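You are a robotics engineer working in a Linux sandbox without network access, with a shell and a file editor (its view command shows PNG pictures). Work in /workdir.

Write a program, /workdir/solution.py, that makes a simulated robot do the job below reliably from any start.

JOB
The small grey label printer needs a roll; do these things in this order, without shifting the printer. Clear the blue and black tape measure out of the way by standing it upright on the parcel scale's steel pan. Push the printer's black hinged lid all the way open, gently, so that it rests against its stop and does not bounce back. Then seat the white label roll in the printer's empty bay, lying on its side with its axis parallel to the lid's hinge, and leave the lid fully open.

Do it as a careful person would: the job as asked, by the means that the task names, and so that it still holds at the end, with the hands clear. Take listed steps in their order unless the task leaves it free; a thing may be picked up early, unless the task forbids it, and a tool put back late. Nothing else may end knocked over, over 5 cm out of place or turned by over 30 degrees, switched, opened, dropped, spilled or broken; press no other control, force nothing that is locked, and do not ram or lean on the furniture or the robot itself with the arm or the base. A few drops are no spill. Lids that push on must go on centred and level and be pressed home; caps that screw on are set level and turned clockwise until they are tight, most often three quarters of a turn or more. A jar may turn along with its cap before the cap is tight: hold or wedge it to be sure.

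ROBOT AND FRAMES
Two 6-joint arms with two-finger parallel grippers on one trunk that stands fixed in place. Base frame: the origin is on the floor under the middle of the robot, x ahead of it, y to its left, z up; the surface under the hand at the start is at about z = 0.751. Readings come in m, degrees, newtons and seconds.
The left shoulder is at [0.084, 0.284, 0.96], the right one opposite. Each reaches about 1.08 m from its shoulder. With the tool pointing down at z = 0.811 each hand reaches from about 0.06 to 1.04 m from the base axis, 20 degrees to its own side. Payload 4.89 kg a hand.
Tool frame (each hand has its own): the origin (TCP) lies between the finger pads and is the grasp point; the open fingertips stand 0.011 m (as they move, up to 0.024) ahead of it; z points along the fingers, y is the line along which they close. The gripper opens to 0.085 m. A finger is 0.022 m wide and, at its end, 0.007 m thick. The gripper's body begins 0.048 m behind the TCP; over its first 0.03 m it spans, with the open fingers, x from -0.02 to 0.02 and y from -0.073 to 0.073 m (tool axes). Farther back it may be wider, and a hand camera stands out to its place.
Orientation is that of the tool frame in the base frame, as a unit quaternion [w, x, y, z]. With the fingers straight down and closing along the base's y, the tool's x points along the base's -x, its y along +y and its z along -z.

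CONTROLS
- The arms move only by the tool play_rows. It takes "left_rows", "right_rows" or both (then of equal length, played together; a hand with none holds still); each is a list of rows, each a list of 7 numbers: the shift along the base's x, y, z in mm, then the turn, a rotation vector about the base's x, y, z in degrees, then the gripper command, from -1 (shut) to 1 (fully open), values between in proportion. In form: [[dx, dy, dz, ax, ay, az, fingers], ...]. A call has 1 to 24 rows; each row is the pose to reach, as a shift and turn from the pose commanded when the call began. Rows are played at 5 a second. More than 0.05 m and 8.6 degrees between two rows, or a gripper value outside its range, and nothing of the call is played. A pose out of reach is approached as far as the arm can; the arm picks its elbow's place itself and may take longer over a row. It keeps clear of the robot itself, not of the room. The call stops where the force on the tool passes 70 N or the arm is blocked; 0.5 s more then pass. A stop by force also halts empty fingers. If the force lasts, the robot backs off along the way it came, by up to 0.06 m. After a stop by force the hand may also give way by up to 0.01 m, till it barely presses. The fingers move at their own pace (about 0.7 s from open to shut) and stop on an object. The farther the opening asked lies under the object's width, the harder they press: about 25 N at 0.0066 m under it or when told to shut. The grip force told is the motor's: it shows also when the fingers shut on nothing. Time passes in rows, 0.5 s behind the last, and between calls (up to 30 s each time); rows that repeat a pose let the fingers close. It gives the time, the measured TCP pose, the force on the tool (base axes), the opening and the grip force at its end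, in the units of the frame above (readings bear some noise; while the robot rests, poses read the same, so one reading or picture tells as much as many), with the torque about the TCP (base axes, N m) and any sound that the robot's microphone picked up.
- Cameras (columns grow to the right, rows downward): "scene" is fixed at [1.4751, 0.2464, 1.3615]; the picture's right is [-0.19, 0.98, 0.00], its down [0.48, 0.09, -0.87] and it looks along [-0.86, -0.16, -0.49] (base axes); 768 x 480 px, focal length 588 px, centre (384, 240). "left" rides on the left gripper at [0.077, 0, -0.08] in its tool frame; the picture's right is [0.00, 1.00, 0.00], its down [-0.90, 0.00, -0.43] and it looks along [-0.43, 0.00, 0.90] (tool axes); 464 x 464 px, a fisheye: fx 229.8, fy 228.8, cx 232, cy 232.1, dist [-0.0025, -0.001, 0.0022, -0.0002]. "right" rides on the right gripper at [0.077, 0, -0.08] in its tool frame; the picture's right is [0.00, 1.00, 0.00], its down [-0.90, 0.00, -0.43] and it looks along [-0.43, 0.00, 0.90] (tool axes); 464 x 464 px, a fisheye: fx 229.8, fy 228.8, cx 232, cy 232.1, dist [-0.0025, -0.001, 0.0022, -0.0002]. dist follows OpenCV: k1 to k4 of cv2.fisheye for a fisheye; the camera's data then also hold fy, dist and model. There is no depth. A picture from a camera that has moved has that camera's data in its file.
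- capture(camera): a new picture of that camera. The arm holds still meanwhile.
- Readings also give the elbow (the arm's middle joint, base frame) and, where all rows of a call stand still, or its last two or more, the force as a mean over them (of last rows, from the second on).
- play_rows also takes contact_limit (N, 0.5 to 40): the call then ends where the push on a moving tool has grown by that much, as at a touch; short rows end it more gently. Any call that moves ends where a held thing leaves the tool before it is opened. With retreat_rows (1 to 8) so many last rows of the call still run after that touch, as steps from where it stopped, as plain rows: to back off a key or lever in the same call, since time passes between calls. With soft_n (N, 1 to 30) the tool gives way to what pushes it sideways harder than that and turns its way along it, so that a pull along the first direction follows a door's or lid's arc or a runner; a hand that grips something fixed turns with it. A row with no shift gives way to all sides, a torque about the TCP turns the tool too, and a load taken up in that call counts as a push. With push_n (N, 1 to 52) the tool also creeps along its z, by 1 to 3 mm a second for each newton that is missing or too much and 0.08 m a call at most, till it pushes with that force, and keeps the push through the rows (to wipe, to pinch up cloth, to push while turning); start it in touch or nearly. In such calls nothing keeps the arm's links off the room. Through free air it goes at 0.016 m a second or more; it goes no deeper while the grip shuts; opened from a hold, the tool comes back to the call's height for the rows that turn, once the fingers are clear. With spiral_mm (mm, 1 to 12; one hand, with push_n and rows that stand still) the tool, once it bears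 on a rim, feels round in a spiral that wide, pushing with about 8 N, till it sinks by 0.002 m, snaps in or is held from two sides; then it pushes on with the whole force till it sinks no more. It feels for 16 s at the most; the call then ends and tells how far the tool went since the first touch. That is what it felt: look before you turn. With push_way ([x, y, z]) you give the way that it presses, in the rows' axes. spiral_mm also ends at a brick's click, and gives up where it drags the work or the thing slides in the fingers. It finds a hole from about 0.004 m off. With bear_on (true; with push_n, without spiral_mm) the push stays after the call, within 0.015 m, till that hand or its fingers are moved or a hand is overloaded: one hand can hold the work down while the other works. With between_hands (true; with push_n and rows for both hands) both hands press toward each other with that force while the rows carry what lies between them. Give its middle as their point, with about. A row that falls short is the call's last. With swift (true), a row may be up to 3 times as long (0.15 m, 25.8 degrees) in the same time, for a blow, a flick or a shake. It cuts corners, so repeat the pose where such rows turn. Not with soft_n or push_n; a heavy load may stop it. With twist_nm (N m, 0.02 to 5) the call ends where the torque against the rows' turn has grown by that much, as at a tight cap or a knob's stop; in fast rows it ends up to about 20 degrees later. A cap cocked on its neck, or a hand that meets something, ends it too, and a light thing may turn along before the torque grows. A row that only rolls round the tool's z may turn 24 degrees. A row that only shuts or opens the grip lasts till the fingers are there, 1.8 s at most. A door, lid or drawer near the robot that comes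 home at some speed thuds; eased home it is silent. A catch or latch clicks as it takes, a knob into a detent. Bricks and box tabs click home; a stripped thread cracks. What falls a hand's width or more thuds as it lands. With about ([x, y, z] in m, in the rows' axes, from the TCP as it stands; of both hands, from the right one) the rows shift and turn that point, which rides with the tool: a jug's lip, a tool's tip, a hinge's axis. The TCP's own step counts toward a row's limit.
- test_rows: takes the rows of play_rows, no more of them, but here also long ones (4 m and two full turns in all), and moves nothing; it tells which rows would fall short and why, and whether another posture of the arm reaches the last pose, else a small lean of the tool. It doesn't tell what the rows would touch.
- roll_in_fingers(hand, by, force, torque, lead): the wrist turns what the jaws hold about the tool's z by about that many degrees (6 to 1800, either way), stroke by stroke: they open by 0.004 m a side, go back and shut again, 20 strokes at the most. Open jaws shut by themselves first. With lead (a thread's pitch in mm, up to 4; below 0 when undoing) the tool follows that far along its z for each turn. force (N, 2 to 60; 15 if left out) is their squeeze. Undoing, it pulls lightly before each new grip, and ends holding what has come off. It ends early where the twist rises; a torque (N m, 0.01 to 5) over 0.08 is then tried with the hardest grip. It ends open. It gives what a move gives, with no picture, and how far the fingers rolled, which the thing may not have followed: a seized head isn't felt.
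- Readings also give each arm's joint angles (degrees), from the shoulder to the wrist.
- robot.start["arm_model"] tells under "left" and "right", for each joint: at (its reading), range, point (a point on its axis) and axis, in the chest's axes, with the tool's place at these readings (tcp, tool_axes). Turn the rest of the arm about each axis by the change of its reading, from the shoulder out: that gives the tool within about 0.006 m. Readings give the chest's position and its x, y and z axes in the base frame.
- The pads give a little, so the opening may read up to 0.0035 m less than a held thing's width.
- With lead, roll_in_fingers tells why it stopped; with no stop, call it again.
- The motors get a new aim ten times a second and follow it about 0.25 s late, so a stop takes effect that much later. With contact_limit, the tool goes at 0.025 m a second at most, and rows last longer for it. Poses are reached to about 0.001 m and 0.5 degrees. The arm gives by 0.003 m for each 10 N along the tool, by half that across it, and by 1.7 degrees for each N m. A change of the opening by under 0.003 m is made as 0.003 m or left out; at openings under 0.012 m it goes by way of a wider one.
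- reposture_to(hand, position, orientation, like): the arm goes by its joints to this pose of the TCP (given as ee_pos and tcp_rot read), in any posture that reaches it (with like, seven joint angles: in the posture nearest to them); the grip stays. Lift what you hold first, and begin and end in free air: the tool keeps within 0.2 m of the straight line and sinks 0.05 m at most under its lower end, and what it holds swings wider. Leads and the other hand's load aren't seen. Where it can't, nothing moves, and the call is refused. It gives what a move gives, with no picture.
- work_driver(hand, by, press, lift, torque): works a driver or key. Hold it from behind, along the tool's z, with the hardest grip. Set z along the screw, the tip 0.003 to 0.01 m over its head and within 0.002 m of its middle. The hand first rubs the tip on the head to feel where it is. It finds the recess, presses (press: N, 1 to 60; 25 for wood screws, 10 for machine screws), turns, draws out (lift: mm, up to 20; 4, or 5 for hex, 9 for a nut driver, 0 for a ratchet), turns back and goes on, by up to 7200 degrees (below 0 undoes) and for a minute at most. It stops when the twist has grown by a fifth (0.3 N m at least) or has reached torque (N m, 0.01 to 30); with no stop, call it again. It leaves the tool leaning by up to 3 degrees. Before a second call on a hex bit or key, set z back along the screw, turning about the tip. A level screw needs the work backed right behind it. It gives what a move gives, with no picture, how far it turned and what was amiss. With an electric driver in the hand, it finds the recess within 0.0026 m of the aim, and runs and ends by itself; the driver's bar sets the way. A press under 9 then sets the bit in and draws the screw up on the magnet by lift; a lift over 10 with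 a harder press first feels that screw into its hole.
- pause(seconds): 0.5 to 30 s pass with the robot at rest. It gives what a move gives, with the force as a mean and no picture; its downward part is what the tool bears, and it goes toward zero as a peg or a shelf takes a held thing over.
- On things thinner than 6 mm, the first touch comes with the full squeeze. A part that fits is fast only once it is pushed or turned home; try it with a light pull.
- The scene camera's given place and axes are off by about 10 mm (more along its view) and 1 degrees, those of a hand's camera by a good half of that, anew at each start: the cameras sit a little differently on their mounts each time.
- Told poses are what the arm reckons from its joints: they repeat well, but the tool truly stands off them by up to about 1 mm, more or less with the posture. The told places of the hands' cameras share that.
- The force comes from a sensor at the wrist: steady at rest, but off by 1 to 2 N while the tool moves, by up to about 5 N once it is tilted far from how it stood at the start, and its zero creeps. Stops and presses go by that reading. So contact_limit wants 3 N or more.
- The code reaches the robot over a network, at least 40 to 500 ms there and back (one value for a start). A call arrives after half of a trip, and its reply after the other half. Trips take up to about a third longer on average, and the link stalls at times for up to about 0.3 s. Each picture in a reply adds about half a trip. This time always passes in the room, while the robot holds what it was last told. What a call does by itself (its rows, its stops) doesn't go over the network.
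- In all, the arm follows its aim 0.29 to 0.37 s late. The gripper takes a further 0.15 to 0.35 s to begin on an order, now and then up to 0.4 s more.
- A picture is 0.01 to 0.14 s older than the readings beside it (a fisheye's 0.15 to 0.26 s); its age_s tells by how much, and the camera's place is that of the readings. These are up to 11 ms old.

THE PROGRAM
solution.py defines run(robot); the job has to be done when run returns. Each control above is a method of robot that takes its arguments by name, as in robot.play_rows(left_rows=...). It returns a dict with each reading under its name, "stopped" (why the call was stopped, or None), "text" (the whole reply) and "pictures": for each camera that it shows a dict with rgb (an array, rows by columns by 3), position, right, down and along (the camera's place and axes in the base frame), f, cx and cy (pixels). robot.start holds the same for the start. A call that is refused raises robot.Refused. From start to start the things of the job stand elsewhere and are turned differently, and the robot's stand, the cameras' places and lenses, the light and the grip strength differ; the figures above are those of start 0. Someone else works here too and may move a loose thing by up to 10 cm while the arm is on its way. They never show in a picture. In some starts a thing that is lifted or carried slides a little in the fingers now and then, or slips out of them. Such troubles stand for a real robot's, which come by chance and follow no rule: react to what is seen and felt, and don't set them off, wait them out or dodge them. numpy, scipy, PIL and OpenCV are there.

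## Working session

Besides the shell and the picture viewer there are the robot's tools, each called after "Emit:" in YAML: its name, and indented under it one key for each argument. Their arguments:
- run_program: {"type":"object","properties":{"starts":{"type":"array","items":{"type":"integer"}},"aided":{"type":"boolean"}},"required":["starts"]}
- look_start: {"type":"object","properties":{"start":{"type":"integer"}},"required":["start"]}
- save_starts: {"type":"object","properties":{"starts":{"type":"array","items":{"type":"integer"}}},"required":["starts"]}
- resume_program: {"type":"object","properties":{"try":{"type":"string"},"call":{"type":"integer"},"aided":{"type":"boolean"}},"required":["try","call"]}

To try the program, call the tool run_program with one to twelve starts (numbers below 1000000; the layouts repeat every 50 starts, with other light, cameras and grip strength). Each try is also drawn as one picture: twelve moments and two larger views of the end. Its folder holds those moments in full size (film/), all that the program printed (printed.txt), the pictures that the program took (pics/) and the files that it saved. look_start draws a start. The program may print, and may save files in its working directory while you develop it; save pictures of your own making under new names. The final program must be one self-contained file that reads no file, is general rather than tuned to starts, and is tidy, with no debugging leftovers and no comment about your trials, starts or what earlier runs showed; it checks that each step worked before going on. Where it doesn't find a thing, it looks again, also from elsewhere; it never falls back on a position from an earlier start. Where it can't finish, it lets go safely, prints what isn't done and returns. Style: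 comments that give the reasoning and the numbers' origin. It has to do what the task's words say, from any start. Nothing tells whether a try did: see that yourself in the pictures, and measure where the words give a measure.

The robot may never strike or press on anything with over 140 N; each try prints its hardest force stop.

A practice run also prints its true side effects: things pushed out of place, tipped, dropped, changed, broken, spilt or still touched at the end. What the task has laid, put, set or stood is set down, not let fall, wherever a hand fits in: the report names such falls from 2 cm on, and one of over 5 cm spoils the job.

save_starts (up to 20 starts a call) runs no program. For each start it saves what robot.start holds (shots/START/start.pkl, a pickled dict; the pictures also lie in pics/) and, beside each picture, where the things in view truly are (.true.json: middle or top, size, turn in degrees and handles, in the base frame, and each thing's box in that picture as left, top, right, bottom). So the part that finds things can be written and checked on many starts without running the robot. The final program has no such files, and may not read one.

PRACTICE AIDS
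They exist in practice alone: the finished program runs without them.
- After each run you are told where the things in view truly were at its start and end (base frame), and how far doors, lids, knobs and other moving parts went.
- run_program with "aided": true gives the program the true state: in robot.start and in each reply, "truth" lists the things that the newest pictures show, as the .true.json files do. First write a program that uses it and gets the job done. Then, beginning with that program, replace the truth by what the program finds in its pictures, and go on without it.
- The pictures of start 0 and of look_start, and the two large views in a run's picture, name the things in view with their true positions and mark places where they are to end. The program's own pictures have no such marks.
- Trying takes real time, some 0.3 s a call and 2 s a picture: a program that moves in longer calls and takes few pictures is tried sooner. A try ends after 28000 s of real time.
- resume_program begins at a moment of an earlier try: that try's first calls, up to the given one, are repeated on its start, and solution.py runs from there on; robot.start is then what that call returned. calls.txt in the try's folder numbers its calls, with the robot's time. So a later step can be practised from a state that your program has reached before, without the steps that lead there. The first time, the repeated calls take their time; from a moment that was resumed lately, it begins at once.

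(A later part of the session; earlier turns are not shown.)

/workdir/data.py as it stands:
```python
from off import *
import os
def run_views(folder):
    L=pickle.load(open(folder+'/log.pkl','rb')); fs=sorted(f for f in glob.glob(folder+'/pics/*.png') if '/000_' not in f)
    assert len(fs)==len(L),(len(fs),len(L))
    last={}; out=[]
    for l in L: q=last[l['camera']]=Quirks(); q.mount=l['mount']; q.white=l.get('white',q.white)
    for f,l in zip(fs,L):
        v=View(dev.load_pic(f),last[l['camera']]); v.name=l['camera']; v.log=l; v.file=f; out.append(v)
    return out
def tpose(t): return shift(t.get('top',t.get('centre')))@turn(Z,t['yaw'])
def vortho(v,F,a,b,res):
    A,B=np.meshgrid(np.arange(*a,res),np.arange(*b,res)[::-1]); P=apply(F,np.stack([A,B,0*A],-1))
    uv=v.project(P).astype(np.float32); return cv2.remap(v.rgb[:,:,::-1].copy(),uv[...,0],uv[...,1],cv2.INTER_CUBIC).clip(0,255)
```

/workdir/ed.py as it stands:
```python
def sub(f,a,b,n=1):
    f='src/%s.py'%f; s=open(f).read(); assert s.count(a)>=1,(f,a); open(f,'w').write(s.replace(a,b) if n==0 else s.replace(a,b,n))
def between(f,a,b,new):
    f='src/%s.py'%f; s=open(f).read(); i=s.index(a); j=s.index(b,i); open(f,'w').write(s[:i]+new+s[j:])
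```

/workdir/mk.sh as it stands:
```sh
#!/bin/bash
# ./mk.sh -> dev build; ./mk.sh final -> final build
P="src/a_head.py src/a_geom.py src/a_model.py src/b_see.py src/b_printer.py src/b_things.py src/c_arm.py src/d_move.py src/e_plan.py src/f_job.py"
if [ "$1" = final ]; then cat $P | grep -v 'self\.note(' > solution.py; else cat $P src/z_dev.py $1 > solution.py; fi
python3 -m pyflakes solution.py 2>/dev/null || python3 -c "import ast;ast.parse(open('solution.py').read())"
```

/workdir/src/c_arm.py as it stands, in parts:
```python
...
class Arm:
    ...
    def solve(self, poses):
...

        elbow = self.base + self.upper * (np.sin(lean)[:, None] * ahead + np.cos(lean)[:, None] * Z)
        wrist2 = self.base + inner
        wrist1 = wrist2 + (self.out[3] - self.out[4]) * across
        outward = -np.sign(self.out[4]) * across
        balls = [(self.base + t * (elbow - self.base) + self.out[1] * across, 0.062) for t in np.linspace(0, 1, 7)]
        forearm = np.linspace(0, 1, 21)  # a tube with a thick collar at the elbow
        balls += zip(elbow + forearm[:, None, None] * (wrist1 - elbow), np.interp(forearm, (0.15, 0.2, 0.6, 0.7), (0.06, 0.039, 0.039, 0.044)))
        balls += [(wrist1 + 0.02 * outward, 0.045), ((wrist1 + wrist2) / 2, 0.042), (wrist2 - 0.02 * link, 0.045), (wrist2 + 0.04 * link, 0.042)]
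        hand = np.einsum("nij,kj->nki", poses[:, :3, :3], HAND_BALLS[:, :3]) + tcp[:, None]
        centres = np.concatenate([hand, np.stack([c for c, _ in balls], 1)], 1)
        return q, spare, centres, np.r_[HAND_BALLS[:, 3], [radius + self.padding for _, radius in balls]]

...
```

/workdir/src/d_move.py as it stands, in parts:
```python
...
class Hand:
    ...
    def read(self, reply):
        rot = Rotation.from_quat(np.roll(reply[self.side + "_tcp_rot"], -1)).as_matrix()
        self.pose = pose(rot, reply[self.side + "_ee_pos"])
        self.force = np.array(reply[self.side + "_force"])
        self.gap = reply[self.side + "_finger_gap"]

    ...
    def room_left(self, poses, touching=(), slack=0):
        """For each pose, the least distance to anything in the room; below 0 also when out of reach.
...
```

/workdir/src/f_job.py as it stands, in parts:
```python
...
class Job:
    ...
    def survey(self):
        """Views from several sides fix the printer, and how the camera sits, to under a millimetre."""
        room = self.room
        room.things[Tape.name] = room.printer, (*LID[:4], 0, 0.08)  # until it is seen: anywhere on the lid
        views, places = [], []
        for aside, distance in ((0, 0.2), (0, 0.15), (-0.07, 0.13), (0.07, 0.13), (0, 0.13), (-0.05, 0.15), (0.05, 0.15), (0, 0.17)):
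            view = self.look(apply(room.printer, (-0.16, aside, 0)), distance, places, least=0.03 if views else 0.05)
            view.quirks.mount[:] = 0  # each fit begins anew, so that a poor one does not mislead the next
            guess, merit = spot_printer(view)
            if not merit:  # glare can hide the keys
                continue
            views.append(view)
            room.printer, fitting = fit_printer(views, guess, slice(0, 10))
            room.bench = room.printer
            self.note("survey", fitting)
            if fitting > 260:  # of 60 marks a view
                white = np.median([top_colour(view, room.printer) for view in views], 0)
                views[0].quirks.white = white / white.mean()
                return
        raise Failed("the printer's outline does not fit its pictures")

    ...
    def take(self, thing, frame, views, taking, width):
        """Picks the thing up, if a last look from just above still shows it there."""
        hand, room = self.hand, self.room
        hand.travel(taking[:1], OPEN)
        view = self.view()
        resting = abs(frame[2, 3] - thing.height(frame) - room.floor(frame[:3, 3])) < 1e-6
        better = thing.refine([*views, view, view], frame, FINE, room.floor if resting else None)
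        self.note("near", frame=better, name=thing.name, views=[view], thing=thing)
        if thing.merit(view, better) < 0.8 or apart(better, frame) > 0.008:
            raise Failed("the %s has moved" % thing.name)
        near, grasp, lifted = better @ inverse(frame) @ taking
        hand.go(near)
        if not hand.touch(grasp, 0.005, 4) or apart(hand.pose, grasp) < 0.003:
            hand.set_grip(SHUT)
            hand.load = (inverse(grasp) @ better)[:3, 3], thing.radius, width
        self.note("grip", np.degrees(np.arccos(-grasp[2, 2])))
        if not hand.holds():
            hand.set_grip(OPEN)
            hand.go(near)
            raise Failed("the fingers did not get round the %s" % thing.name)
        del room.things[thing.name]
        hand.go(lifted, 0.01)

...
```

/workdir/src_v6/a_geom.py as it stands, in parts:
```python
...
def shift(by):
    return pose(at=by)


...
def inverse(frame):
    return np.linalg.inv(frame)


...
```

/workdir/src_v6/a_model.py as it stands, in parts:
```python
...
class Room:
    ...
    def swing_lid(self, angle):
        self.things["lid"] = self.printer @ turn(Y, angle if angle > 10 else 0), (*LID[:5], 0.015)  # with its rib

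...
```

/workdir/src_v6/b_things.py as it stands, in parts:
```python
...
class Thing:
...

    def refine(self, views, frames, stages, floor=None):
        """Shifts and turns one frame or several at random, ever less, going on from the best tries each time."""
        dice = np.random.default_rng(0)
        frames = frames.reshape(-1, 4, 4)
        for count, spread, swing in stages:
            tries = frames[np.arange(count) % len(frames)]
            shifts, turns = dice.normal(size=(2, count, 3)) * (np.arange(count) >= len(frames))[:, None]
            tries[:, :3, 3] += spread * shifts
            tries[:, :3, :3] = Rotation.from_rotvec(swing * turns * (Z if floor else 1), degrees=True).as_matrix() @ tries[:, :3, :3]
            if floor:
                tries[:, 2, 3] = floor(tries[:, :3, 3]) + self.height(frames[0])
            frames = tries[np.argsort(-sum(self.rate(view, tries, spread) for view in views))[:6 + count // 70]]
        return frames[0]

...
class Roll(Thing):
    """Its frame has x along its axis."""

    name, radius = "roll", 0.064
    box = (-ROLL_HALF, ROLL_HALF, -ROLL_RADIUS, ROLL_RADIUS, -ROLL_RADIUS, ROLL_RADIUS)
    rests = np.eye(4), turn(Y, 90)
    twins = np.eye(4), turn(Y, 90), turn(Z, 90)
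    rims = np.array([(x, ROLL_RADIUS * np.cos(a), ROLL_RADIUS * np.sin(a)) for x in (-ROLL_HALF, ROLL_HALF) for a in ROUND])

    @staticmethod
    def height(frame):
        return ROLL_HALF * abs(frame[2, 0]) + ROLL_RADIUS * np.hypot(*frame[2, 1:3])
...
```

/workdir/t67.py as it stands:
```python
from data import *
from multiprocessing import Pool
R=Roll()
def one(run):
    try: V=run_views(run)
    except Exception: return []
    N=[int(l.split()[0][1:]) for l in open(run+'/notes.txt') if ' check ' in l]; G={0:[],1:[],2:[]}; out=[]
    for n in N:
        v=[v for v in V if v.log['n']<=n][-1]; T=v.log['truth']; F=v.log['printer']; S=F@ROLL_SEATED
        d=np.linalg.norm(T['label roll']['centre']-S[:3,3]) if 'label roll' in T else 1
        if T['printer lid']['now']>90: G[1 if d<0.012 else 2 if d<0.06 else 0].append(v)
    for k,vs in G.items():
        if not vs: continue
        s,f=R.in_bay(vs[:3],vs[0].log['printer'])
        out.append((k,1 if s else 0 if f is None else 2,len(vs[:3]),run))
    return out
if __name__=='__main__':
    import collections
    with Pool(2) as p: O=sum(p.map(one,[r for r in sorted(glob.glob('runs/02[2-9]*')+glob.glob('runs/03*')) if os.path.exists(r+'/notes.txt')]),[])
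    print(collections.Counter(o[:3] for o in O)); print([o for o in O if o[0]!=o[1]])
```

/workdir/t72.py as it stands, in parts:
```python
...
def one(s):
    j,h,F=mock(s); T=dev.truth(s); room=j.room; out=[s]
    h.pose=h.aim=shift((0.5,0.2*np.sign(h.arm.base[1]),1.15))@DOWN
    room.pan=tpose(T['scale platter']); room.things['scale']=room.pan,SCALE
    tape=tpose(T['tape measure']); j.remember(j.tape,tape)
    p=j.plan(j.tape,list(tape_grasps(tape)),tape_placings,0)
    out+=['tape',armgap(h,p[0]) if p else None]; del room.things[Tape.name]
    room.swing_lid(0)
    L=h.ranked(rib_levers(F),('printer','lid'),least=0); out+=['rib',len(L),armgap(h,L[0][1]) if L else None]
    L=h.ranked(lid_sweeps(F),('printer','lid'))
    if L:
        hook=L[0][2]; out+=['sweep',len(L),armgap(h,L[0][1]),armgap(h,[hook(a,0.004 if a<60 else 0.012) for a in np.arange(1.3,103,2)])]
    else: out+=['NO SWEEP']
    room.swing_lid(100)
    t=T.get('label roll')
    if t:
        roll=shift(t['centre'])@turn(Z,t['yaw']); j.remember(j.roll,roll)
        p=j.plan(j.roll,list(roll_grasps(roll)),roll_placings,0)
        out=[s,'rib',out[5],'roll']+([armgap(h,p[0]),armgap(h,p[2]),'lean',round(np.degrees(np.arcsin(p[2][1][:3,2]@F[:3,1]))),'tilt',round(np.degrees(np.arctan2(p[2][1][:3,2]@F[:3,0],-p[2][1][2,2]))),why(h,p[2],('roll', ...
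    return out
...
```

```bash
cd /workdir && cat > e_tmp.py <<'EOF'
from ed import *
between('c_arm','        balls += [(wrist1 + 0.02 * outward, 0.045)','        hand = np.einsum','''        balls += [((wrist1 + wrist2) / 2, 0.042), (wrist2 + 0.04 * link, 0.042),
                  (wrist1 + 0.035 * outward, 0.062), (wrist2 - 0.025 * link, 0.058), (self.base + centre - 0.025 * tool_z, 0.058)]  # the joints' caps
''')
sub('b_things','''            tries[:, :3, :3] = Rotation.from_rotvec(swing * turns * (Z if floor else 1), degrees=True).as_matrix() @ tries[:, :3, :3]
''','''            turns, idle = swing * turns * (Z if floor else 1), tries[:, :3, :3] @ self.axis
            turns -= idle * (idle * turns).sum(1, keepdims=True)
            tries[:, :3, :3] = Rotation.from_rotvec(turns, degrees=True).as_matrix() @ tries[:, :3, :3]
''')
sub('b_things','''    """

    def refine(''','''    """

    axis = np.zeros(3)  # about which a turn changes nothing, if it has one

    def refine(''')
sub('b_things','name, radius = "roll", 0.064','name, radius, axis = "roll", 0.064, X')
sub('f_job','''        near, grasp, lifted = better @ inverse(frame) @ taking
''','''        near, grasp, lifted = better @ inverse(frame) @ taking
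        if hand.room_left([near, grasp, lifted], slack=0.01).min() < 0:  # a small turn swings the arm far
            near, grasp, lifted = shift((better - frame)[:3, 3]) @ taking
''')
sub('f_job','''                views[0].quirks.white = white / white.mean()
''','''                views[0].quirks.white = white / white.mean()
                room.swing_lid(0)
''')
EOF
python3 e_tmp.py && ./mk.sh && python3 - <<'EOF'
s=open('t72.py').read()
s=s.replace("out=[s,'rib',out[5],'roll']+","out+=['roll']+").replace("    tape=tpose","    room.swing_lid(0); tape=tpose")
open('t72.py','w').write(s)
EOF
python3 t72.py | cut -c1-110
```

```text
0 tape 21 rib 14 13 sweep 108 59 60 roll 144 25 lean 12 tilt 13 25 lamp switch:ball28 p1
1 tape 22 rib 12 23 sweep 108 72 73 roll 80 30 lean 6 tilt 13 30 lamp switch:ball31 p1
2 tape 26 rib 19 11 sweep 96 54 55 roll 149 20 lean 12 tilt 13 20 lamp switch:ball28 p1
3 tape 15 rib 14 14 sweep 108 62 63 roll 148 28 lean 12 tilt 13 28 lamp switch:ball28 p1
4 tape 12 rib 2 3 sweep 48 30 30 roll 142 8 lean 18 tilt 17 8 lamp switch:ball31 p1
5 tape 32 rib 14 12 sweep 54 65 66 roll 160 24 lean 12 tilt 13 24 lamp switch:ball31 p1
6 tape 20 rib 13 18 sweep 108 67 67 roll 97 23 lean 6 tilt 13 23 lamp switch:ball31 p1
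7 tape 17 rib 14 6 sweep 96 37 38 roll 144 13 lean 12 tilt 17 13 lamp switch:ball28 p1
8 tape 17 rib 18 10 sweep 96 45 46 roll 65 14 lean 12 tilt 13 14 lamp switch:ball28 p1
9 tape 24 rib 12 24 sweep 108 75 76 roll 70 32 lean 6 tilt 13 32 lamp switch:ball31 p1
10 tape 15 rib 12 10 sweep 72 54 56 roll 149 21 lean 12 tilt 13 21 lamp switch:ball31 p1
11 tape 18 rib 16 9 sweep 96 46 46 roll 85 12 lean 12 tilt 13 12 lamp switch:ball28 p1
12 tape 55 rib 12 22 sweep 108 76 76 roll 158 33 lean 6 tilt 13 33 lamp post:ball48 p0
13 tape 149 rib 22 26 sweep 36 46 46 roll 17 31 lean 0 tilt 13 31 lamp post:ball48 p0
14 tape 15 rib 14 7 sweep 96 34 35 roll 144 10 lean 12 tilt 17 10 lamp switch:ball28 p1
15 tape 19 rib 18 10 sweep 96 46 47 roll 149 13 lean 12 tilt 13 13 lamp switch:ball28 p1
16 tape 17 rib 17 12 sweep 96 52 53 roll 151 18 lean 12 tilt 13 18 lamp switch:ball28 p1
17 tape 17 rib 19 14 sweep 96 51 52 roll 123 14 lean 6 tilt 13 14 lamp switch:ball31 p1
18 tape 17 rib 10 12 sweep 72 49 50 roll 144 17 lean 12 tilt 13 17 lamp switch:ball31 p1
19 tape 158 rib 18 31 sweep 31 40 39 roll 25 27 lean -18 tilt 13 27 lamp post:ball48 p0
20 tape 16 rib 12 11 sweep 96 43 44 roll 142 14 lean 18 tilt 13 14 lamp switch:ball28 p1
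21 tape 23 rib 12 23 sweep 108 76 76 roll 148 33 lean 6 tilt 13 33 lamp post:ball48 p0
22 tape 22 rib 12 24 sweep 108 76 77 roll 151 33 lean 6 tilt 13 33 lamp post:ball48 p0
23 tape 22 rib 19 12 sweep 81 59 59 roll 86 26 lean 12 tilt 13 26 lamp switch:ball28 p1
24 tape 20 rib 12 8 sweep 96 38 38 roll 107 11 lean 12 tilt 17 11 lamp switch:ball28 p1
25 tape 16 rib 17 11 sweep 81 61 61 roll 146 28 lean 12 tilt 13 28 lamp switch:ball31 p1
26 tape 27 rib 12 23 sweep 108 76 76 roll 95 33 lean 6 tilt 13 33 lamp post:ball48 p0
27 tape 17 rib 8 5 sweep 96 35 36 roll 53 9 lean 12 tilt 17 9 lamp switch:ball28 p1
28 tape 22 rib 19 11 sweep 96 49 49 roll 136 17 lean 12 tilt 13 17 lamp switch:ball28 p1
29 tape 47 rib 13 13 sweep 54 73 75 roll 31 24 lean 6 tilt 13 24 lamp switch:ball32 p1
30 tape 21 rib 16 12 sweep 81 58 59 roll 144 26 lean 12 tilt 13 26 lamp switch:ball31 p1
31 tape 18 rib 10 7 sweep 96 36 36 roll 145 10 lean 12 tilt 17 10 lamp switch:ball28 p1
32 tape 35 rib 12 17 sweep 81 76 76 roll 145 29 lean 6 tilt 13 29 lamp switch:ball32 p1
33 tape 19 rib 12 18 sweep 108 73 74 roll 90 28 lean 6 tilt 13 28 lamp switch:ball32 p1
34 tape 15 rib 8 12 sweep 48 43 44 roll 60 18 lean 18 tilt 13 18 lamp switch:ball28 p1
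35 tape 38 rib 12 18 sweep 54 73 75 roll 159 27 lean 6 tilt 13 27 lamp switch:ball32 p1
36 tape 36 rib 14 16 sweep 108 64 65 roll 156 21 lean 6 tilt 13 21 lamp switch:ball31 p1
37 tape 23 rib 14 9 sweep 72 51 52 roll 144 19 lean 12 tilt 13 19 lamp switch:ball28 p1
38 tape 19 rib 13 13 sweep 108 66 67 roll 97 23 lean 6 tilt 13 23 lamp switch:ball31 p1
39 tape 44 rib 11 22 sweep 108 75 76 roll 147 32 lean 6 tilt 13 32 lamp post:ball48 p0
```

```bash
cd /workdir && timeout 570 python3 t67.py; ./mk.sh
```

```text
Counter({(0, 0, 1): 58, (1, 1, 3): 50, (1, 1, 2): 10, (2, 2, 3): 5, (0, 0, 3): 2})
[]
```

Emit:
run_program:
  starts: [104,130,132,133,135,136,137,138,139,163]
  aided: true

```text
start 104: the program ran to its end; ended at 533 s after 198 calls; force stops 0; side effects: none; picture: runs/041_start104/film.png
truly, at the start (base frame, m): tape measure middle [0.944, 0.177, 0.916], turned -85.0 degrees; scale platter top [0.877, -0.225, 0.819], turned 3.0 degrees; printer lid middle [0.942, 0.177, 0.877], turned to -0.0 degrees (shut 0.0, open 100.0); label roll middle [0.51, -0.106, 0.798], turned -164.0 degrees; bench lamp switch middle [0.551, 0.383, 1.152], turned to 8.0 degrees (shut -8.0, open 8.0); daylight lamp box middle [0.644, -0.39, 0.871], turned -85.0 degrees; cleaning rag middle [0.436, 0.256, 0.76], its own corners [[0.293, 0.291, 0.759], [0.295, 0.288, 0.761], [0.548, 0.344, 0.761], [0.548, 0.346, 0.759]], 52% lying open; print button middle [0.826, 0.212, 0.885], slid to -0.0 (shut 0.0, open 0.003)
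truly, at the end (base frame, m): tape measure middle [0.822, -0.185, 0.853], turned -174.0 degrees; scale platter top [0.877, -0.225, 0.819], turned 3.0 degrees; printer lid middle [1.014, 0.18, 0.937], turned to 100.0 degrees (shut 0.0, open 100.0); label roll middle [0.936, 0.181, 0.817], turned -86.0 degrees; daylight lamp box middle [0.653, -0.524, 0.871], turned -80.0 degrees; long carton flap middle [0.773, -0.7, 1.06], turned to 120.0 degrees (shut 0.0, open 120.0); daylight lamp box middle [0.644, -0.39, 0.871], turned -85.0 degrees
truly, parts that move: printer lid turns from 0 (shut) to 100 (open) degrees: -0 at the start, -0 to 100 on the way, 100 at the end; bench lamp switch turns from -8 (shut) to 8 (open) degrees: 8 at the start, 8 to 8 on the way, 8 at the end; print button slides from 0 (shut) to 3 (open) mm: -0 at the start, -0 to -0 on the way, -0 at the end; long carton flap turns from 0 (shut) to 120 (open) degrees: 120 at the start, -0.2 to 120 on the way, 120 at the end; printer switch turns from -8 (shut) to 8 (open) degrees: -8 at the start, -8 to -8 on the way, -8 at the end; long carton flap turns from 0 (shut) to 120 (open) degrees: -0.2 at the start, -0.2 to -0.2 on the way, -0.2 at the end; long carton flap turns from 0 (shut) to 120 (open) degrees: 120 at the start, 120 to 120 on the way, 120 at the end; short carton flap turns from 0 (shut) to 120 (open) degrees: 120 at the start, 120 to 120 on the way, 120 at the end

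start 130: the program ran to its end; ended at 386 s after 124 calls; force stops 0; side effects: none; picture: runs/041_start130/film.png
truly, at the start (base frame, m): tape measure middle [0.904, 0.157, 0.905], turned -92.0 degrees; scale platter top [0.839, -0.171, 0.809], turned -92.0 degrees; printer lid middle [0.903, 0.157, 0.866], turned to -0.0 degrees (shut 0.0, open 100.0); label roll middle [0.569, -0.1, 0.789], turned 1.0 degrees; bench lamp switch middle [0.538, 0.407, 1.141], turned to 8.0 degrees (shut -8.0, open 8.0); daylight lamp box middle [0.541, -0.371, 0.861], turned -92.0 degrees; tare button middle [0.673, -0.228, 0.796], slid to -0.0 (shut 0.0, open 0.003); print button middle [0.791, 0.206, 0.875], slid to -0.0 (shut 0.0, open 0.003); short carton flap middle [0.79, -0.435, 1.045], turned to 120.0 degrees (shut 0.0, open 120.0); scale switch middle [0.671, -0.293, 0.796], turned to 8.0 degrees (shut -8.0, open 8.0); printer switch middle [0.788, 0.116, 0.875], turned to -8.0 degrees (shut -8.0, open 8.0); cleaning rag middle [0.409, 0.294, 0.749], its own corners [[0.271, 0.346, 0.748], [0.272, 0.342, 0.75], [0.531, 0.369, 0.75], [0.531, 0.371, 0.749]], 52% lying open; parcel scale middle [0.809, -0.17, 0.78], turned -92.0 degrees; label printer middle [0.821, 0.16, 0.811], turned -92.0 degrees; daylight lamp box middle [0.534, -0.506, 0.861], turned -87.0 degrees; daylight lamp box middle [0.731, -0.507, 0.872], turned -2.0 degrees
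truly, at the end (base frame, m): tape measure middle [0.84, -0.171, 0.842], turned 148.0 degrees; scale platter top [0.839, -0.171, 0.809], turned -92.0 degrees; printer lid middle [0.976, 0.155, 0.926], turned to 100.0 degrees (shut 0.0, open 100.0); label roll middle [0.899, 0.159, 0.807], turned 88.0 degrees; long carton flap middle [0.633, -0.695, 1.05], turned to 120.0 degrees (shut 0.0, open 120.0); daylight lamp box middle [0.534, -0.506, 0.861], turned -87.0 degrees; daylight lamp box middle [0.541, -0.371, 0.861], turned -92.0 degrees; daylight lamp box middle [0.533, -0.641, 0.861], turned -96.0 degrees; short carton flap middle [0.79, -0.435, 1.045], turned to 120.0 degrees (shut 0.0, open 120.0)
truly, parts that move: printer lid turns from 0 (shut) to 100 (open) degrees: -0 at the start, -0 to 100 on the way, 100 at the end; bench lamp switch turns from -8 (shut) to 8 (open) degrees: 8 at the start, 8 to 8 on the way, 8 at the end; tare button slides from 0 (shut) to 3 (open) mm: -0 at the start, -0 to -0 on the way, -0 at the end; print button slides from 0 (shut) to 3 (open) mm: -0 at the start, -0 to -0 on the way, -0 at the end; short carton flap turns from 0 (shut) to 120 (open) degrees: 120 at the start, 120 to 120 on the way, 120 at the end; scale switch turns from -8 (shut) to 8 (open) degrees: 8 at the start, 8 to 8 on the way, 8 at the end; printer switch turns from -8 (shut) to 8 (open) degrees: -8 at the start, -8 to -8 on the way, -8 at the end; long carton flap turns from 0 (shut) to 120 (open) degrees: 120 at the start, 120 to 120 on the way, 120 at the end

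start 132: the program ran to its end; ended at 362 s after 129 calls; force stops 0; side effects: none; picture: runs/041_start132/film.png
truly, at the start (base frame, m): tape measure middle [0.905, 0.164, 0.917], turned -94.0 degrees; scale platter top [0.826, -0.161, 0.821], turned -94.0 degrees; printer lid middle [0.903, 0.164, 0.878], turned to -0.0 degrees (shut 0.0, open 100.0); label roll middle [0.529, 0.028, 0.8], turned -62.0 degrees; bench lamp switch middle [0.549, 0.428, 1.153], turned to 8.0 degrees (shut -8.0, open 8.0); daylight lamp box middle [0.521, -0.349, 0.873], turned -94.0 degrees; tare button middle [0.658, -0.211, 0.808], slid to -0.0 (shut 0.0, open 0.003); scale switch middle [0.654, -0.276, 0.808], turned to 8.0 degrees (shut -8.0, open 8.0); short carton flap middle [0.767, -0.423, 1.057], turned to 120.0 degrees (shut 0.0, open 120.0); parcel scale middle [0.796, -0.159, 0.792], turned -94.0 degrees; daylight lamp box middle [0.509, -0.484, 0.873], turned -89.0 degrees; printer switch middle [0.787, 0.128, 0.887], turned to -8.0 degrees (shut -8.0, open 8.0); print button middle [0.794, 0.217, 0.887], slid to -0.0 (shut 0.0, open 0.003); daylight lamp box middle [0.705, -0.492, 0.884], turned -4.0 degrees
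truly, at the end (base frame, m): tape measure middle [0.822, -0.154, 0.854], turned 167.0 degrees; scale platter top [0.826, -0.161, 0.821], turned -94.0 degrees; printer lid middle [0.977, 0.159, 0.938], turned to 100.0 degrees (shut 0.0, open 100.0); label roll middle [0.9, 0.165, 0.819], turned -94.0 degrees; long carton flap middle [0.6, -0.676, 1.062], turned to 120.0 degrees (shut 0.0, open 120.0); daylight lamp box middle [0.509, -0.484, 0.873], turned -89.0 degrees; daylight lamp box middle [0.502, -0.619, 0.873], turned -98.0 degrees; short carton flap middle [0.767, -0.423, 1.057], turned to 120.0 degrees (shut 0.0, open 120.0); daylight lamp box middle [0.521, -0.349, 0.873], turned -94.0 degrees; daylight lamp box middle [0.491, -0.748, 0.873], turned -91.0 degrees
truly, parts that move: printer lid turns from 0 (shut) to 100 (open) degrees: -0 at the start, -0 to 100 on the way, 100 at the end; bench lamp switch turns from -8 (shut) to 8 (open) degrees: 8 at the start, 8 to 8 on the way, 8 at the end; tare button slides from 0 (shut) to 3 (open) mm: -0 at the start, -0 to -0 on the way, -0 at the end; scale switch turns from -8 (shut) to 8 (open) degrees: 8 at the start, 8 to 8 on the way, 8 at the end; short carton flap turns from 0 (shut) to 120 (open) degrees: 120 at the start, 120 to 120 on the way, 120 at the end; printer switch turns from -8 (shut) to 8 (open) degrees: -8 at the start, -8 to -8 on the way, -8 at the end; print button slides from 0 (shut) to 3 (open) mm: -0 at the start, -0 to -0 on the way, -0 at the end; long carton flap turns from 0 (shut) to 120 (open) degrees: 120 at the start, 120 to 120 on the way, 120 at the end

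start 133: the program ran to its end; ended at 460 s after 157 calls; force stops 0; side effects: none; picture: runs/041_start133/film.png
truly, at the start (base frame, m): tape measure middle [0.893, 0.235, 0.905], turned -89.0 degrees; scale platter top [0.82, -0.094, 0.809], turned -98.0 degrees; printer lid middle [0.891, 0.235, 0.866], turned to -0.0 degrees (shut 0.0, open 100.0); label roll middle [0.525, -0.096, 0.788], turned 93.0 degrees; bench lamp switch middle [0.516, 0.469, 1.141], turned to 8.0 degrees (shut -8.0, open 8.0); tare button middle [0.649, -0.134, 0.796], slid to -0.0 (shut 0.0, open 0.003); daylight lamp box middle [0.552, -0.308, 0.861], turned -89.0 degrees; scale switch middle [0.64, -0.198, 0.796], turned to 8.0 degrees (shut -8.0, open 8.0); short carton flap middle [0.804, -0.362, 1.045], turned to 120.0 degrees (shut 0.0, open 120.0); cleaning rag middle [0.392, 0.351, 0.749], its own corners [[0.252, 0.396, 0.748], [0.253, 0.393, 0.75], [0.51, 0.431, 0.75], [0.51, 0.433, 0.749]], 52% lying open; parcel scale middle [0.79, -0.09, 0.78], turned -98.0 degrees; print button middle [0.778, 0.279, 0.875], slid to -0.0 (shut 0.0, open 0.003); printer switch middle [0.778, 0.189, 0.875], turned to -8.0 degrees (shut -8.0, open 8.0); daylight lamp box middle [0.552, -0.443, 0.861], turned -84.0 degrees
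truly, at the end (base frame, m): tape measure middle [0.818, -0.089, 0.842], turned -156.0 degrees; scale platter top [0.82, -0.094, 0.809], turned -98.0 degrees; printer lid middle [0.965, 0.235, 0.926], turned to 100.0 degrees (shut 0.0, open 100.0); label roll middle [0.888, 0.237, 0.807], turned -90.0 degrees; long carton flap middle [0.658, -0.627, 1.05], turned to 120.0 degrees (shut 0.0, open 120.0); daylight lamp box middle [0.552, -0.443, 0.861], turned -84.0 degrees; daylight lamp box middle [0.556, -0.578, 0.861], turned -93.0 degrees; daylight lamp box middle [0.552, -0.311, 0.861], turned -90.0 degrees
truly, parts that move: printer lid turns from 0 (shut) to 100 (open) degrees: -0 at the start, -0 to 100 on the way, 100 at the end; bench lamp switch turns from -8 (shut) to 8 (open) degrees: 8 at the start, 8 to 8 on the way, 8 at the end; tare button slides from 0 (shut) to 3 (open) mm: -0 at the start, -0 to -0 on the way, -0 at the end; scale switch turns from -8 (shut) to 8 (open) degrees: 8 at the start, 8 to 8 on the way, 8 at the end; short carton flap turns from 0 (shut) to 120 (open) degrees: 120 at the start, 120 to 120 on the way, 120 at the end; print button slides from 0 (shut) to 3 (open) mm: -0 at the start, -0 to -0 on the way, -0 at the end; printer switch turns from -8 (shut) to 8 (open) degrees: -8 at the start, -8 to -8 on the way, -8 at the end; long carton flap turns from 0 (shut) to 120 (open) degrees: 120 at the start, 120 to 120 on the way, 120 at the end

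start 135: the program ran to its end; ended at 418 s after 161 calls; force stops 0; side effects: none; picture: runs/041_start135/film.png
truly, at the start (base frame, m): tape measure middle [0.951, 0.116, 0.905], turned -96.0 degrees; scale platter top [0.861, -0.206, 0.809], turned -96.0 degrees; printer lid middle [0.949, 0.116, 0.866], turned to -0.0 degrees (shut 0.0, open 100.0); label roll middle [0.368, 0.038, 0.788], turned 78.0 degrees; bench lamp switch middle [0.604, 0.392, 1.141], turned to 8.0 degrees (shut -8.0, open 8.0); daylight lamp box middle [0.549, -0.384, 0.861], turned -96.0 degrees; short carton flap middle [0.793, -0.466, 1.045], turned to 120.0 degrees (shut 0.0, open 120.0); cleaning rag middle [0.467, 0.29, 0.749], its own corners [[0.333, 0.351, 0.749], [0.334, 0.348, 0.75], [0.593, 0.355, 0.75], [0.594, 0.357, 0.749]], 52% lying open; print button middle [0.841, 0.173, 0.875], slid to -0.0 (shut 0.0, open 0.003); tare button middle [0.691, -0.25, 0.796], slid to -0.0 (shut 0.0, open 0.003)
truly, at the end (base frame, m): tape measure middle [0.808, -0.151, 0.842], turned 146.0 degrees; scale platter top [0.861, -0.206, 0.809], turned -96.0 degrees; printer lid middle [1.021, 0.107, 0.927], turned to 100.0 degrees (shut 0.0, open 100.0); label roll middle [0.945, 0.12, 0.807], turned 83.0 degrees; long carton flap middle [0.617, -0.713, 1.05], turned to 120.0 degrees (shut 0.0, open 120.0); daylight lamp box middle [0.533, -0.518, 0.861], turned -91.0 degrees; daylight lamp box middle [0.549, -0.384, 0.861], turned -96.0 degrees; daylight lamp box middle [0.521, -0.652, 0.861], turned -100.0 degrees; short carton flap middle [0.793, -0.466, 1.045], turned to 120.0 degrees (shut 0.0, open 120.0)
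truly, parts that move: printer lid turns from 0 (shut) to 100 (open) degrees: -0 at the start, -0 to 100 on the way, 100 at the end; bench lamp switch turns from -8 (shut) to 8 (open) degrees: 8 at the start, 8 to 8 on the way, 8 at the end; short carton flap turns from 0 (shut) to 120 (open) degrees: 120 at the start, 120 to 120 on the way, 120 at the end; print button slides from 0 (shut) to 3 (open) mm: -0 at the start, -0 to -0 on the way, -0 at the end; tare button slides from 0 (shut) to 3 (open) mm: -0 at the start, -0 to -0 on the way, -0 at the end; long carton flap turns from 0 (shut) to 120 (open) degrees: 120 at the start, 120 to 120 on the way, 120 at the end; printer switch turns from -8 (shut) to 8 (open) degrees: -8 at the start, -8 to -8 on the way, -8 at the end; scale switch turns from -8 (shut) to 8 (open) degrees: 8 at the start, 8 to 8 on the way, 8 at the end

start 136: the program ran to its end; ended at 356 s after 123 calls; force stops 0; side effects: none; picture: runs/041_start136/film.png
truly, at the start (base frame, m): tape measure middle [0.881, 0.24, 0.901], turned -88.0 degrees; scale platter top [0.857, -0.166, 0.804], turned -88.0 degrees; printer lid middle [0.88, 0.24, 0.862], turned to -0.0 degrees (shut 0.0, open 100.0); label roll middle [0.315, 0.184, 0.783], turned 111.0 degrees; bench lamp switch middle [0.499, 0.465, 1.137], turned to 8.0 degrees (shut -8.0, open 8.0); daylight lamp box middle [0.553, -0.311, 0.856], turned -88.0 degrees; short carton flap middle [0.806, -0.359, 1.041], turned to 120.0 degrees (shut 0.0, open 120.0); tare button middle [0.694, -0.233, 0.792], slid to -0.0 (shut 0.0, open 0.003); scale switch middle [0.696, -0.298, 0.792], turned to 8.0 degrees (shut -8.0, open 8.0); daylight lamp box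 middle [0.556, -0.446, 0.856], turned -83.0 degrees; cleaning rag middle [0.378, 0.345, 0.745], its own corners [[0.237, 0.387, 0.744], [0.239, 0.383, 0.746], [0.494, 0.427, 0.746], [0.495, 0.429, 0.744]], 52% lying open; print button middle [0.765, 0.281, 0.871], slid to -0.0 (shut 0.0, open 0.003); daylight lamp box middle [0.751, -0.434, 0.867], turned 2.0 degrees; printer switch middle [0.768, 0.191, 0.871], turned to -8.0 degrees (shut -8.0, open 8.0)
truly, at the end (base frame, m): tape measure middle [0.86, -0.171, 0.838], turned 150.0 degrees; scale platter top [0.857, -0.166, 0.804], turned -88.0 degrees; printer lid middle [0.953, 0.242, 0.922], turned to 100.0 degrees (shut 0.0, open 100.0); label roll middle [0.875, 0.243, 0.802], turned 92.0 degrees; long carton flap middle [0.666, -0.628, 1.045], turned to 120.0 degrees (shut 0.0, open 120.0); daylight lamp box middle [0.556, -0.446, 0.856], turned -83.0 degrees; daylight lamp box middle [0.563, -0.581, 0.856], turned -92.0 degrees; daylight lamp box middle [0.553, -0.311, 0.856], turned -88.0 degrees
truly, parts that move: printer lid turns from 0 (shut) to 100 (open) degrees: -0 at the start, -0 to 100 on the way, 100 at the end; bench lamp switch turns from -8 (shut) to 8 (open) degrees: 8 at the start, 8 to 8 on the way, 8 at the end; short carton flap turns from 0 (shut) to 120 (open) degrees: 120 at the start, 120 to 120 on the way, 120 at the end; tare button slides from 0 (shut) to 3 (open) mm: -0 at the start, -0 to -0 on the way, -0 at the end; scale switch turns from -8 (shut) to 8 (open) degrees: 8 at the start, 8 to 8 on the way, 8 at the end; print button slides from 0 (shut) to 3 (open) mm: -0 at the start, -0 to -0 on the way, -0 at the end; printer switch turns from -8 (shut) to 8 (open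) degrees: -8 at the start, -8 to -8 on the way, -8 at the end; long carton flap turns from 0 (shut) to 120 (open) degrees: 120 at the start, 120 to 120 on the way, 120 at the end

start 137: the program ran to its end; ended at 368 s after 127 calls; force stops 0; side effects: none; picture: runs/041_start137/film.png
truly, at the start (base frame, m): tape measure middle [0.883, 0.117, 0.906], turned -94.0 degrees; scale platter top [0.754, -0.13, 0.809], turned -11.0 degrees; printer lid middle [0.882, 0.117, 0.867], turned to -0.0 degrees (shut 0.0, open 100.0); label roll middle [0.366, 0.095, 0.788], turned 7.0 degrees; bench lamp switch middle [0.526, 0.38, 1.142], turned to 8.0 degrees (shut -8.0, open 8.0); daylight lamp box middle [0.5, -0.398, 0.861], turned -94.0 degrees; print button middle [0.772, 0.17, 0.876], slid to -0.0 (shut 0.0, open 0.003); short carton flap middle [0.747, -0.471, 1.046], turned to 120.0 degrees (shut 0.0, open 120.0); parcel scale middle [0.748, -0.159, 0.78], turned -11.0 degrees; printer switch middle [0.766, 0.08, 0.876], turned to -8.0 degrees (shut -8.0, open 8.0); tare button middle [0.783, -0.303, 0.797], slid to -0.0 (shut 0.0, open 0.003)
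truly, at the end (base frame, m): tape measure middle [0.744, -0.136, 0.843], turned -128.0 degrees; scale platter top [0.754, -0.13, 0.809], turned -11.0 degrees; printer lid middle [0.955, 0.11, 0.927], turned to 100.0 degrees (shut 0.0, open 100.0); label roll middle [0.878, 0.119, 0.808], turned 85.0 degrees; bench lamp switch middle [0.526, 0.38, 1.142], turned to 8.0 degrees (shut -8.0, open 8.0); long carton flap middle [0.581, -0.724, 1.051], turned to 120.0 degrees (shut 0.0, open 120.0); short carton flap middle [0.747, -0.471, 1.046], turned to 120.0 degrees (shut 0.0, open 120.0); daylight lamp box middle [0.489, -0.532, 0.861], turned -89.0 degrees; daylight lamp box middle [0.5, -0.398, 0.861], turned -94.0 degrees; daylight lamp box middle [0.483, -0.667, 0.861], turned -98.0 degrees
truly, parts that move: printer lid turns from 0 (shut) to 100 (open) degrees: -0 at the start, -0 to 100 on the way, 100 at the end; bench lamp switch turns from -8 (shut) to 8 (open) degrees: 8 at the start, 8 to 8 on the way, 8 at the end; print button slides from 0 (shut) to 3 (open) mm: -0 at the start, -0 to -0 on the way, -0 at the end; short carton flap turns from 0 (shut) to 120 (open) degrees: 120 at the start, 120 to 120 on the way, 120 at the end; printer switch turns from -8 (shut) to 8 (open) degrees: -8 at the start, -8 to -8 on the way, -8 at the end; tare button slides from 0 (shut) to 3 (open) mm: -0 at the start, -0 to -0 on the way, -0 at the end; long carton flap turns from 0 (shut) to 120 (open) degrees: 120 at the start, 120 to 120 on the way, 120 at the end; scale switch turns from -8 (shut) to 8 (open) degrees: 8 at the start, 8 to 8 on the way, 8 at the end

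start 138: the program ran to its end; ended at 393 s after 126 calls; force stops 0; side effects: none; picture: runs/041_start138/film.png
truly, at the start (base frame, m): tape measure middle [0.879, 0.187, 0.898], turned -92.0 degrees; scale platter top [0.814, -0.142, 0.801], turned -92.0 degrees; printer lid middle [0.877, 0.187, 0.859], turned to -0.0 degrees (shut 0.0, open 100.0); label roll middle [0.494, 0.067, 0.78], turned -17.0 degrees; bench lamp switch middle [0.513, 0.436, 1.134], turned to 8.0 degrees (shut -8.0, open 8.0); daylight lamp box middle [0.516, -0.342, 0.853], turned -92.0 degrees; short carton flap middle [0.765, -0.406, 1.037], turned to 120.0 degrees (shut 0.0, open 120.0); tare button middle [0.648, -0.198, 0.789], slid to -0.0 (shut 0.0, open 0.003); scale switch middle [0.646, -0.263, 0.789], turned to 8.0 degrees (shut -8.0, open 8.0); daylight lamp box middle [0.509, -0.477, 0.853], turned -87.0 degrees; print button middle [0.766, 0.235, 0.867], slid to -0.0 (shut 0.0, open 0.003); printer switch middle [0.763, 0.145, 0.868], turned to -8.0 degrees (shut -8.0, open 8.0); daylight lamp box middle [0.706, -0.477, 0.864], turned -2.0 degrees
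truly, at the end (base frame, m): tape measure middle [0.808, -0.135, 0.835], turned -170.0 degrees; scale platter top [0.814, -0.142, 0.801], turned -92.0 degrees; printer lid middle [0.952, 0.185, 0.919], turned to 100.0 degrees (shut 0.0, open 100.0); label roll middle [0.874, 0.184, 0.799], turned 88.0 degrees; bench lamp switch middle [0.513, 0.436, 1.134], turned to 8.0 degrees (shut -8.0, open 8.0); long carton flap middle [0.608, -0.665, 1.042], turned to 120.0 degrees (shut 0.0, open 120.0); daylight lamp box middle [0.509, -0.477, 0.853], turned -87.0 degrees; short carton flap middle [0.765, -0.406, 1.037], turned to 120.0 degrees (shut 0.0, open 120.0); daylight lamp box middle [0.508, -0.612, 0.853], turned -96.0 degrees; daylight lamp box middle [0.516, -0.342, 0.853], turned -92.0 degrees
truly, parts that move: printer lid turns from 0 (shut) to 100 (open) degrees: -0 at the start, -0 to 100 on the way, 100 at the end; bench lamp switch turns from -8 (shut) to 8 (open) degrees: 8 at the start, 8 to 8 on the way, 8 at the end; short carton flap turns from 0 (shut) to 120 (open) degrees: 120 at the start, 120 to 120 on the way, 120 at the end; tare button slides from 0 (shut) to 3 (open) mm: -0 at the start, -0 to -0 on the way, -0 at the end; scale switch turns from -8 (shut) to 8 (open) degrees: 8 at the start, 8 to 8 on the way, 8 at the end; print button slides from 0 (shut) to 3 (open) mm: -0 at the start, -0 to -0 on the way, -0 at the end; printer switch turns from -8 (shut) to 8 (open) degrees: -8 at the start, -8 to -8 on the way, -8 at the end; long carton flap turns from 0 (shut) to 120 (open) degrees: 120 at the start, 120 to 120 on the way, 120 at the end

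start 139: the program ran to its end; ended at 405 s after 136 calls; force stops 0; side effects: none; picture: runs/041_start139/film.png
truly, at the start (base frame, m): tape measure middle [0.889, 0.243, 0.912], turned -91.0 degrees; scale platter top [0.844, -0.112, 0.815], turned -90.0 degrees; printer lid middle [0.887, 0.243, 0.873], turned to -0.0 degrees (shut 0.0, open 100.0); label roll middle [0.486, -0.029, 0.794], turned -2.0 degrees; bench lamp switch middle [0.519, 0.488, 1.148], turned to 8.0 degrees (shut -8.0, open 8.0); short carton flap middle [0.782, -0.351, 1.052], turned to 120.0 degrees (shut 0.0, open 120.0); daylight lamp box middle [0.532, -0.29, 0.867], turned -91.0 degrees; tare button middle [0.68, -0.174, 0.803], slid to -0.0 (shut 0.0, open 0.003); daylight lamp box middle [0.527, -0.425, 0.867], turned -86.0 degrees; scale switch middle [0.68, -0.239, 0.803], turned to 8.0 degrees (shut -8.0, open 8.0); print button middle [0.775, 0.29, 0.882], slid to -0.0 (shut 0.0, open 0.003); printer switch middle [0.773, 0.2, 0.882], turned to -8.0 degrees (shut -8.0, open 8.0); daylight lamp box middle [0.723, -0.423, 0.878], turned -1.0 degrees
truly, at the end (base frame, m): tape measure middle [0.843, -0.112, 0.849], turned 170.0 degrees; scale platter top [0.844, -0.112, 0.815], turned -90.0 degrees; printer lid middle [0.961, 0.241, 0.933], turned to 100.0 degrees (shut 0.0, open 100.0); label roll middle [0.884, 0.241, 0.813], turned 89.0 degrees; long carton flap middle [0.628, -0.612, 1.057], turned to 120.0 degrees (shut 0.0, open 120.0); daylight lamp box middle [0.527, -0.56, 0.867], turned -95.0 degrees; daylight lamp box middle [0.527, -0.425, 0.867], turned -86.0 degrees; daylight lamp box middle [0.523, -0.69, 0.867], turned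 -88.0 degrees; short carton flap middle [0.782, -0.351, 1.052], turned to 120.0 degrees (shut 0.0, open 120.0); daylight lamp box middle [0.532, -0.29, 0.867], turned -91.0 degrees
truly, parts that move: printer lid turns from 0 (shut) to 100 (open) degrees: -0 at the start, -0 to 100 on the way, 100 at the end; bench lamp switch turns from -8 (shut) to 8 (open) degrees: 8 at the start, 8 to 8 on the way, 8 at the end; short carton flap turns from 0 (shut) to 120 (open) degrees: 120 at the start, 120 to 120 on the way, 120 at the end; tare button slides from 0 (shut) to 3 (open) mm: -0 at the start, -0 to -0 on the way, -0 at the end; scale switch turns from -8 (shut) to 8 (open) degrees: 8 at the start, 8 to 8 on the way, 8 at the end; print button slides from 0 (shut) to 3 (open) mm: -0 at the start, -0 to -0 on the way, -0 at the end; printer switch turns from -8 (shut) to 8 (open) degrees: -8 at the start, -8 to -8 on the way, -8 at the end; long carton flap turns from 0 (shut) to 120 (open) degrees: 120 at the start, 120 to 120 on the way, 120 at the end

start 163: the program ran to its end; ended at 329 s after 126 calls; force stops 0; side effects: none; picture: runs/041_start163/film.png
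truly, at the start (base frame, m): tape measure middle [0.687, -0.065, 0.915], turned 52.0 degrees; scale platter top [0.933, 0.161, 0.819], turned 52.0 degrees; printer lid middle [0.688, -0.066, 0.877], turned to -0.0 degrees (shut 0.0, open 100.0); label roll middle [0.96, -0.207, 0.798], turned 58.0 degrees; long carton flap middle [0.697, 0.435, 1.006], turned to -0.2 degrees (shut 0.0, open 120.0); long carton flap middle [0.791, 0.361, 1.006], turned to -0.2 degrees (shut 0.0, open 120.0); packed carton middle [0.744, 0.398, 0.882], turned 52.0 degrees; label printer plug middle [0.588, -0.289, 0.831], turned 142.0 degrees
truly, at the end (base frame, m): tape measure middle [0.836, 0.13, 0.852], turned 70.0 degrees; scale platter top [0.933, 0.161, 0.819], turned 52.0 degrees; printer lid middle [0.63, -0.021, 0.937], turned to 100.0 degrees (shut 0.0, open 100.0); label roll middle [0.694, -0.065, 0.817], turned 52.0 degrees; long carton flap middle [0.697, 0.435, 1.006], turned to -0.2 degrees (shut 0.0, open 120.0); bench lamp switch middle [0.836, -0.483, 1.151], turned to 8.0 degrees (shut -8.0, open 8.0)
truly, parts that move: printer lid turns from 0 (shut) to 100 (open) degrees: -0 at the start, -0 to 100 on the way, 100 at the end; long carton flap turns from 0 (shut) to 120 (open) degrees: -0.2 at the start, -0.2 to -0.2 on the way, -0.2 at the end; long carton flap turns from 0 (shut) to 120 (open) degrees: -0.2 at the start, -0.2 to -0.2 on the way, -0.2 at the end; long carton flap turns from 0 (shut) to 120 (open) degrees: -0.2 at the start, -0.2 to -0.2 on the way, -0.2 at the end; print button slides from 0 (shut) to 3 (open) mm: -0 at the start, -0 to -0 on the way, -0 at the end; printer switch turns from -8 (shut) to 8 (open) degrees: -8 at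 the start, -8 to -8 on the way, -8 at the end; bench lamp switch turns from -8 (shut) to 8 (open) degrees: 8 at the start, 8 to 8 on the way, 8 at the end; tare button slides from 0 (shut) to 3 (open) mm: -0 at the start, -0 to -0 on the way, -0 at the end
```

```bash
cd /workdir && python3 brief.py 041; cat runs/041*/printed.txt
```

```text
104 down16 tilt27 ajar2.6/1.4N p0.3 p0.6 p0.7 tilt27 ajar-0.0/4.4N ajar-0.0/4.9N p0.3 p0.3 p0.1 tilt27 #105DROP ajar2.6/2.7N p0.7 p1.3 p1.1 in1.1 stop99.0 seat1 bay[-0.01 0.69 0.3 ] END 533s  100 0 [-1 -3 0 ] [-1 0 0 ] 
      #69 the
      #98 the
      #153 the load has slipped out of the fingers
130 down1 tilt18 ajar2.6/1.0N p2.1 p2.4 p2.5 in2.5 stop100.0 seat-0 bay[0.28 1.4 0.71] END 386s  100 0 [0 0 0 ] [1 0 0 ] 
132 down0 tilt8 ajar2.6/3.9N p2.7 p3.0 p2.8 in2.8 stop100.5 seat0 bay[1.19 1.54 0.77] END 362s  100 0 [1 0 0 ] [0 0 0 ] 
133 down-0 tilt8 ajar2.6/1.6N p1.1 p1.8 p2.1 in2.1 stop100.5 #95near err[103, 6, -1, 10] #111DROP seat1 bay[1.04 1.29 0.6 ] END 460s  100 0 [ 1 -1 0 ] [1 0 0 ] 
      #95 the roll has moved
      #113 the load has slipped out of the fingers
135 down1 tilt12 ajar-0.0/6.6N ajar-0.0/6.1N p-0.6 p-0.9 p-0.8 tilt12 ajar-0.0/4.5N ajar2.6/0.2N p0.9 p1.9 p1.4 p1.4 p1.6 p1.6 in1.6 stop99.0 seat-0 bay[0.24 0.84 0.74] END 418s  100 0 [ 0 -2 0 ] [0 0 0 ] 
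      #72 the
136 down-1 tilt8 ajar2.6/1.4N p2.7 p2.8 p2.9 in2.9 stop100.0 seat-1 bay[1.24 0.37 1.1 ] END 356s  100 0 [ 0 -1 0 ] [0 0 0 ] 
137 #16pan err[-8, -7, 0, 3] down0 tilt18 ajar-0.0/7.9N ajar2.6/1.9N p1.4 p1.4 p1.8 in1.8 stop100.0 seat0 bay[0.78 1.07 0.52] #118pan err[-7, -7, 0, 3] END 368s  100 0 [ 0 -2 0 ] [ 0 -1 0 ] 
138 down-0 tilt8 ajar2.6/2.3N p2.1 p2.6 p2.6 in2.6 stop101.0 seat0 bay[1.2 1.23 0.78] END 392s  100 0 [1 0 0 ] [1 0 0 ] 
139 down4 tilt4 ajar2.6/4.2N ajar2.6/2.9N p1.0 p2.1 p1.3 p1.9 in1.9 stop100.5 seat1 bay[1.13 1.37 0.72] END 405s  100 0 [1 1 0 ] [1 0 0 ] 
163 down-1 tilt8 ajar2.6/1.8N p1.7 p2.1 p2.6 in2.6 stop100.0 seat0 bay[1.24 1.26 1.08] END 329s  100 0 [0 0 0 ] [0 0 0 ] 
```

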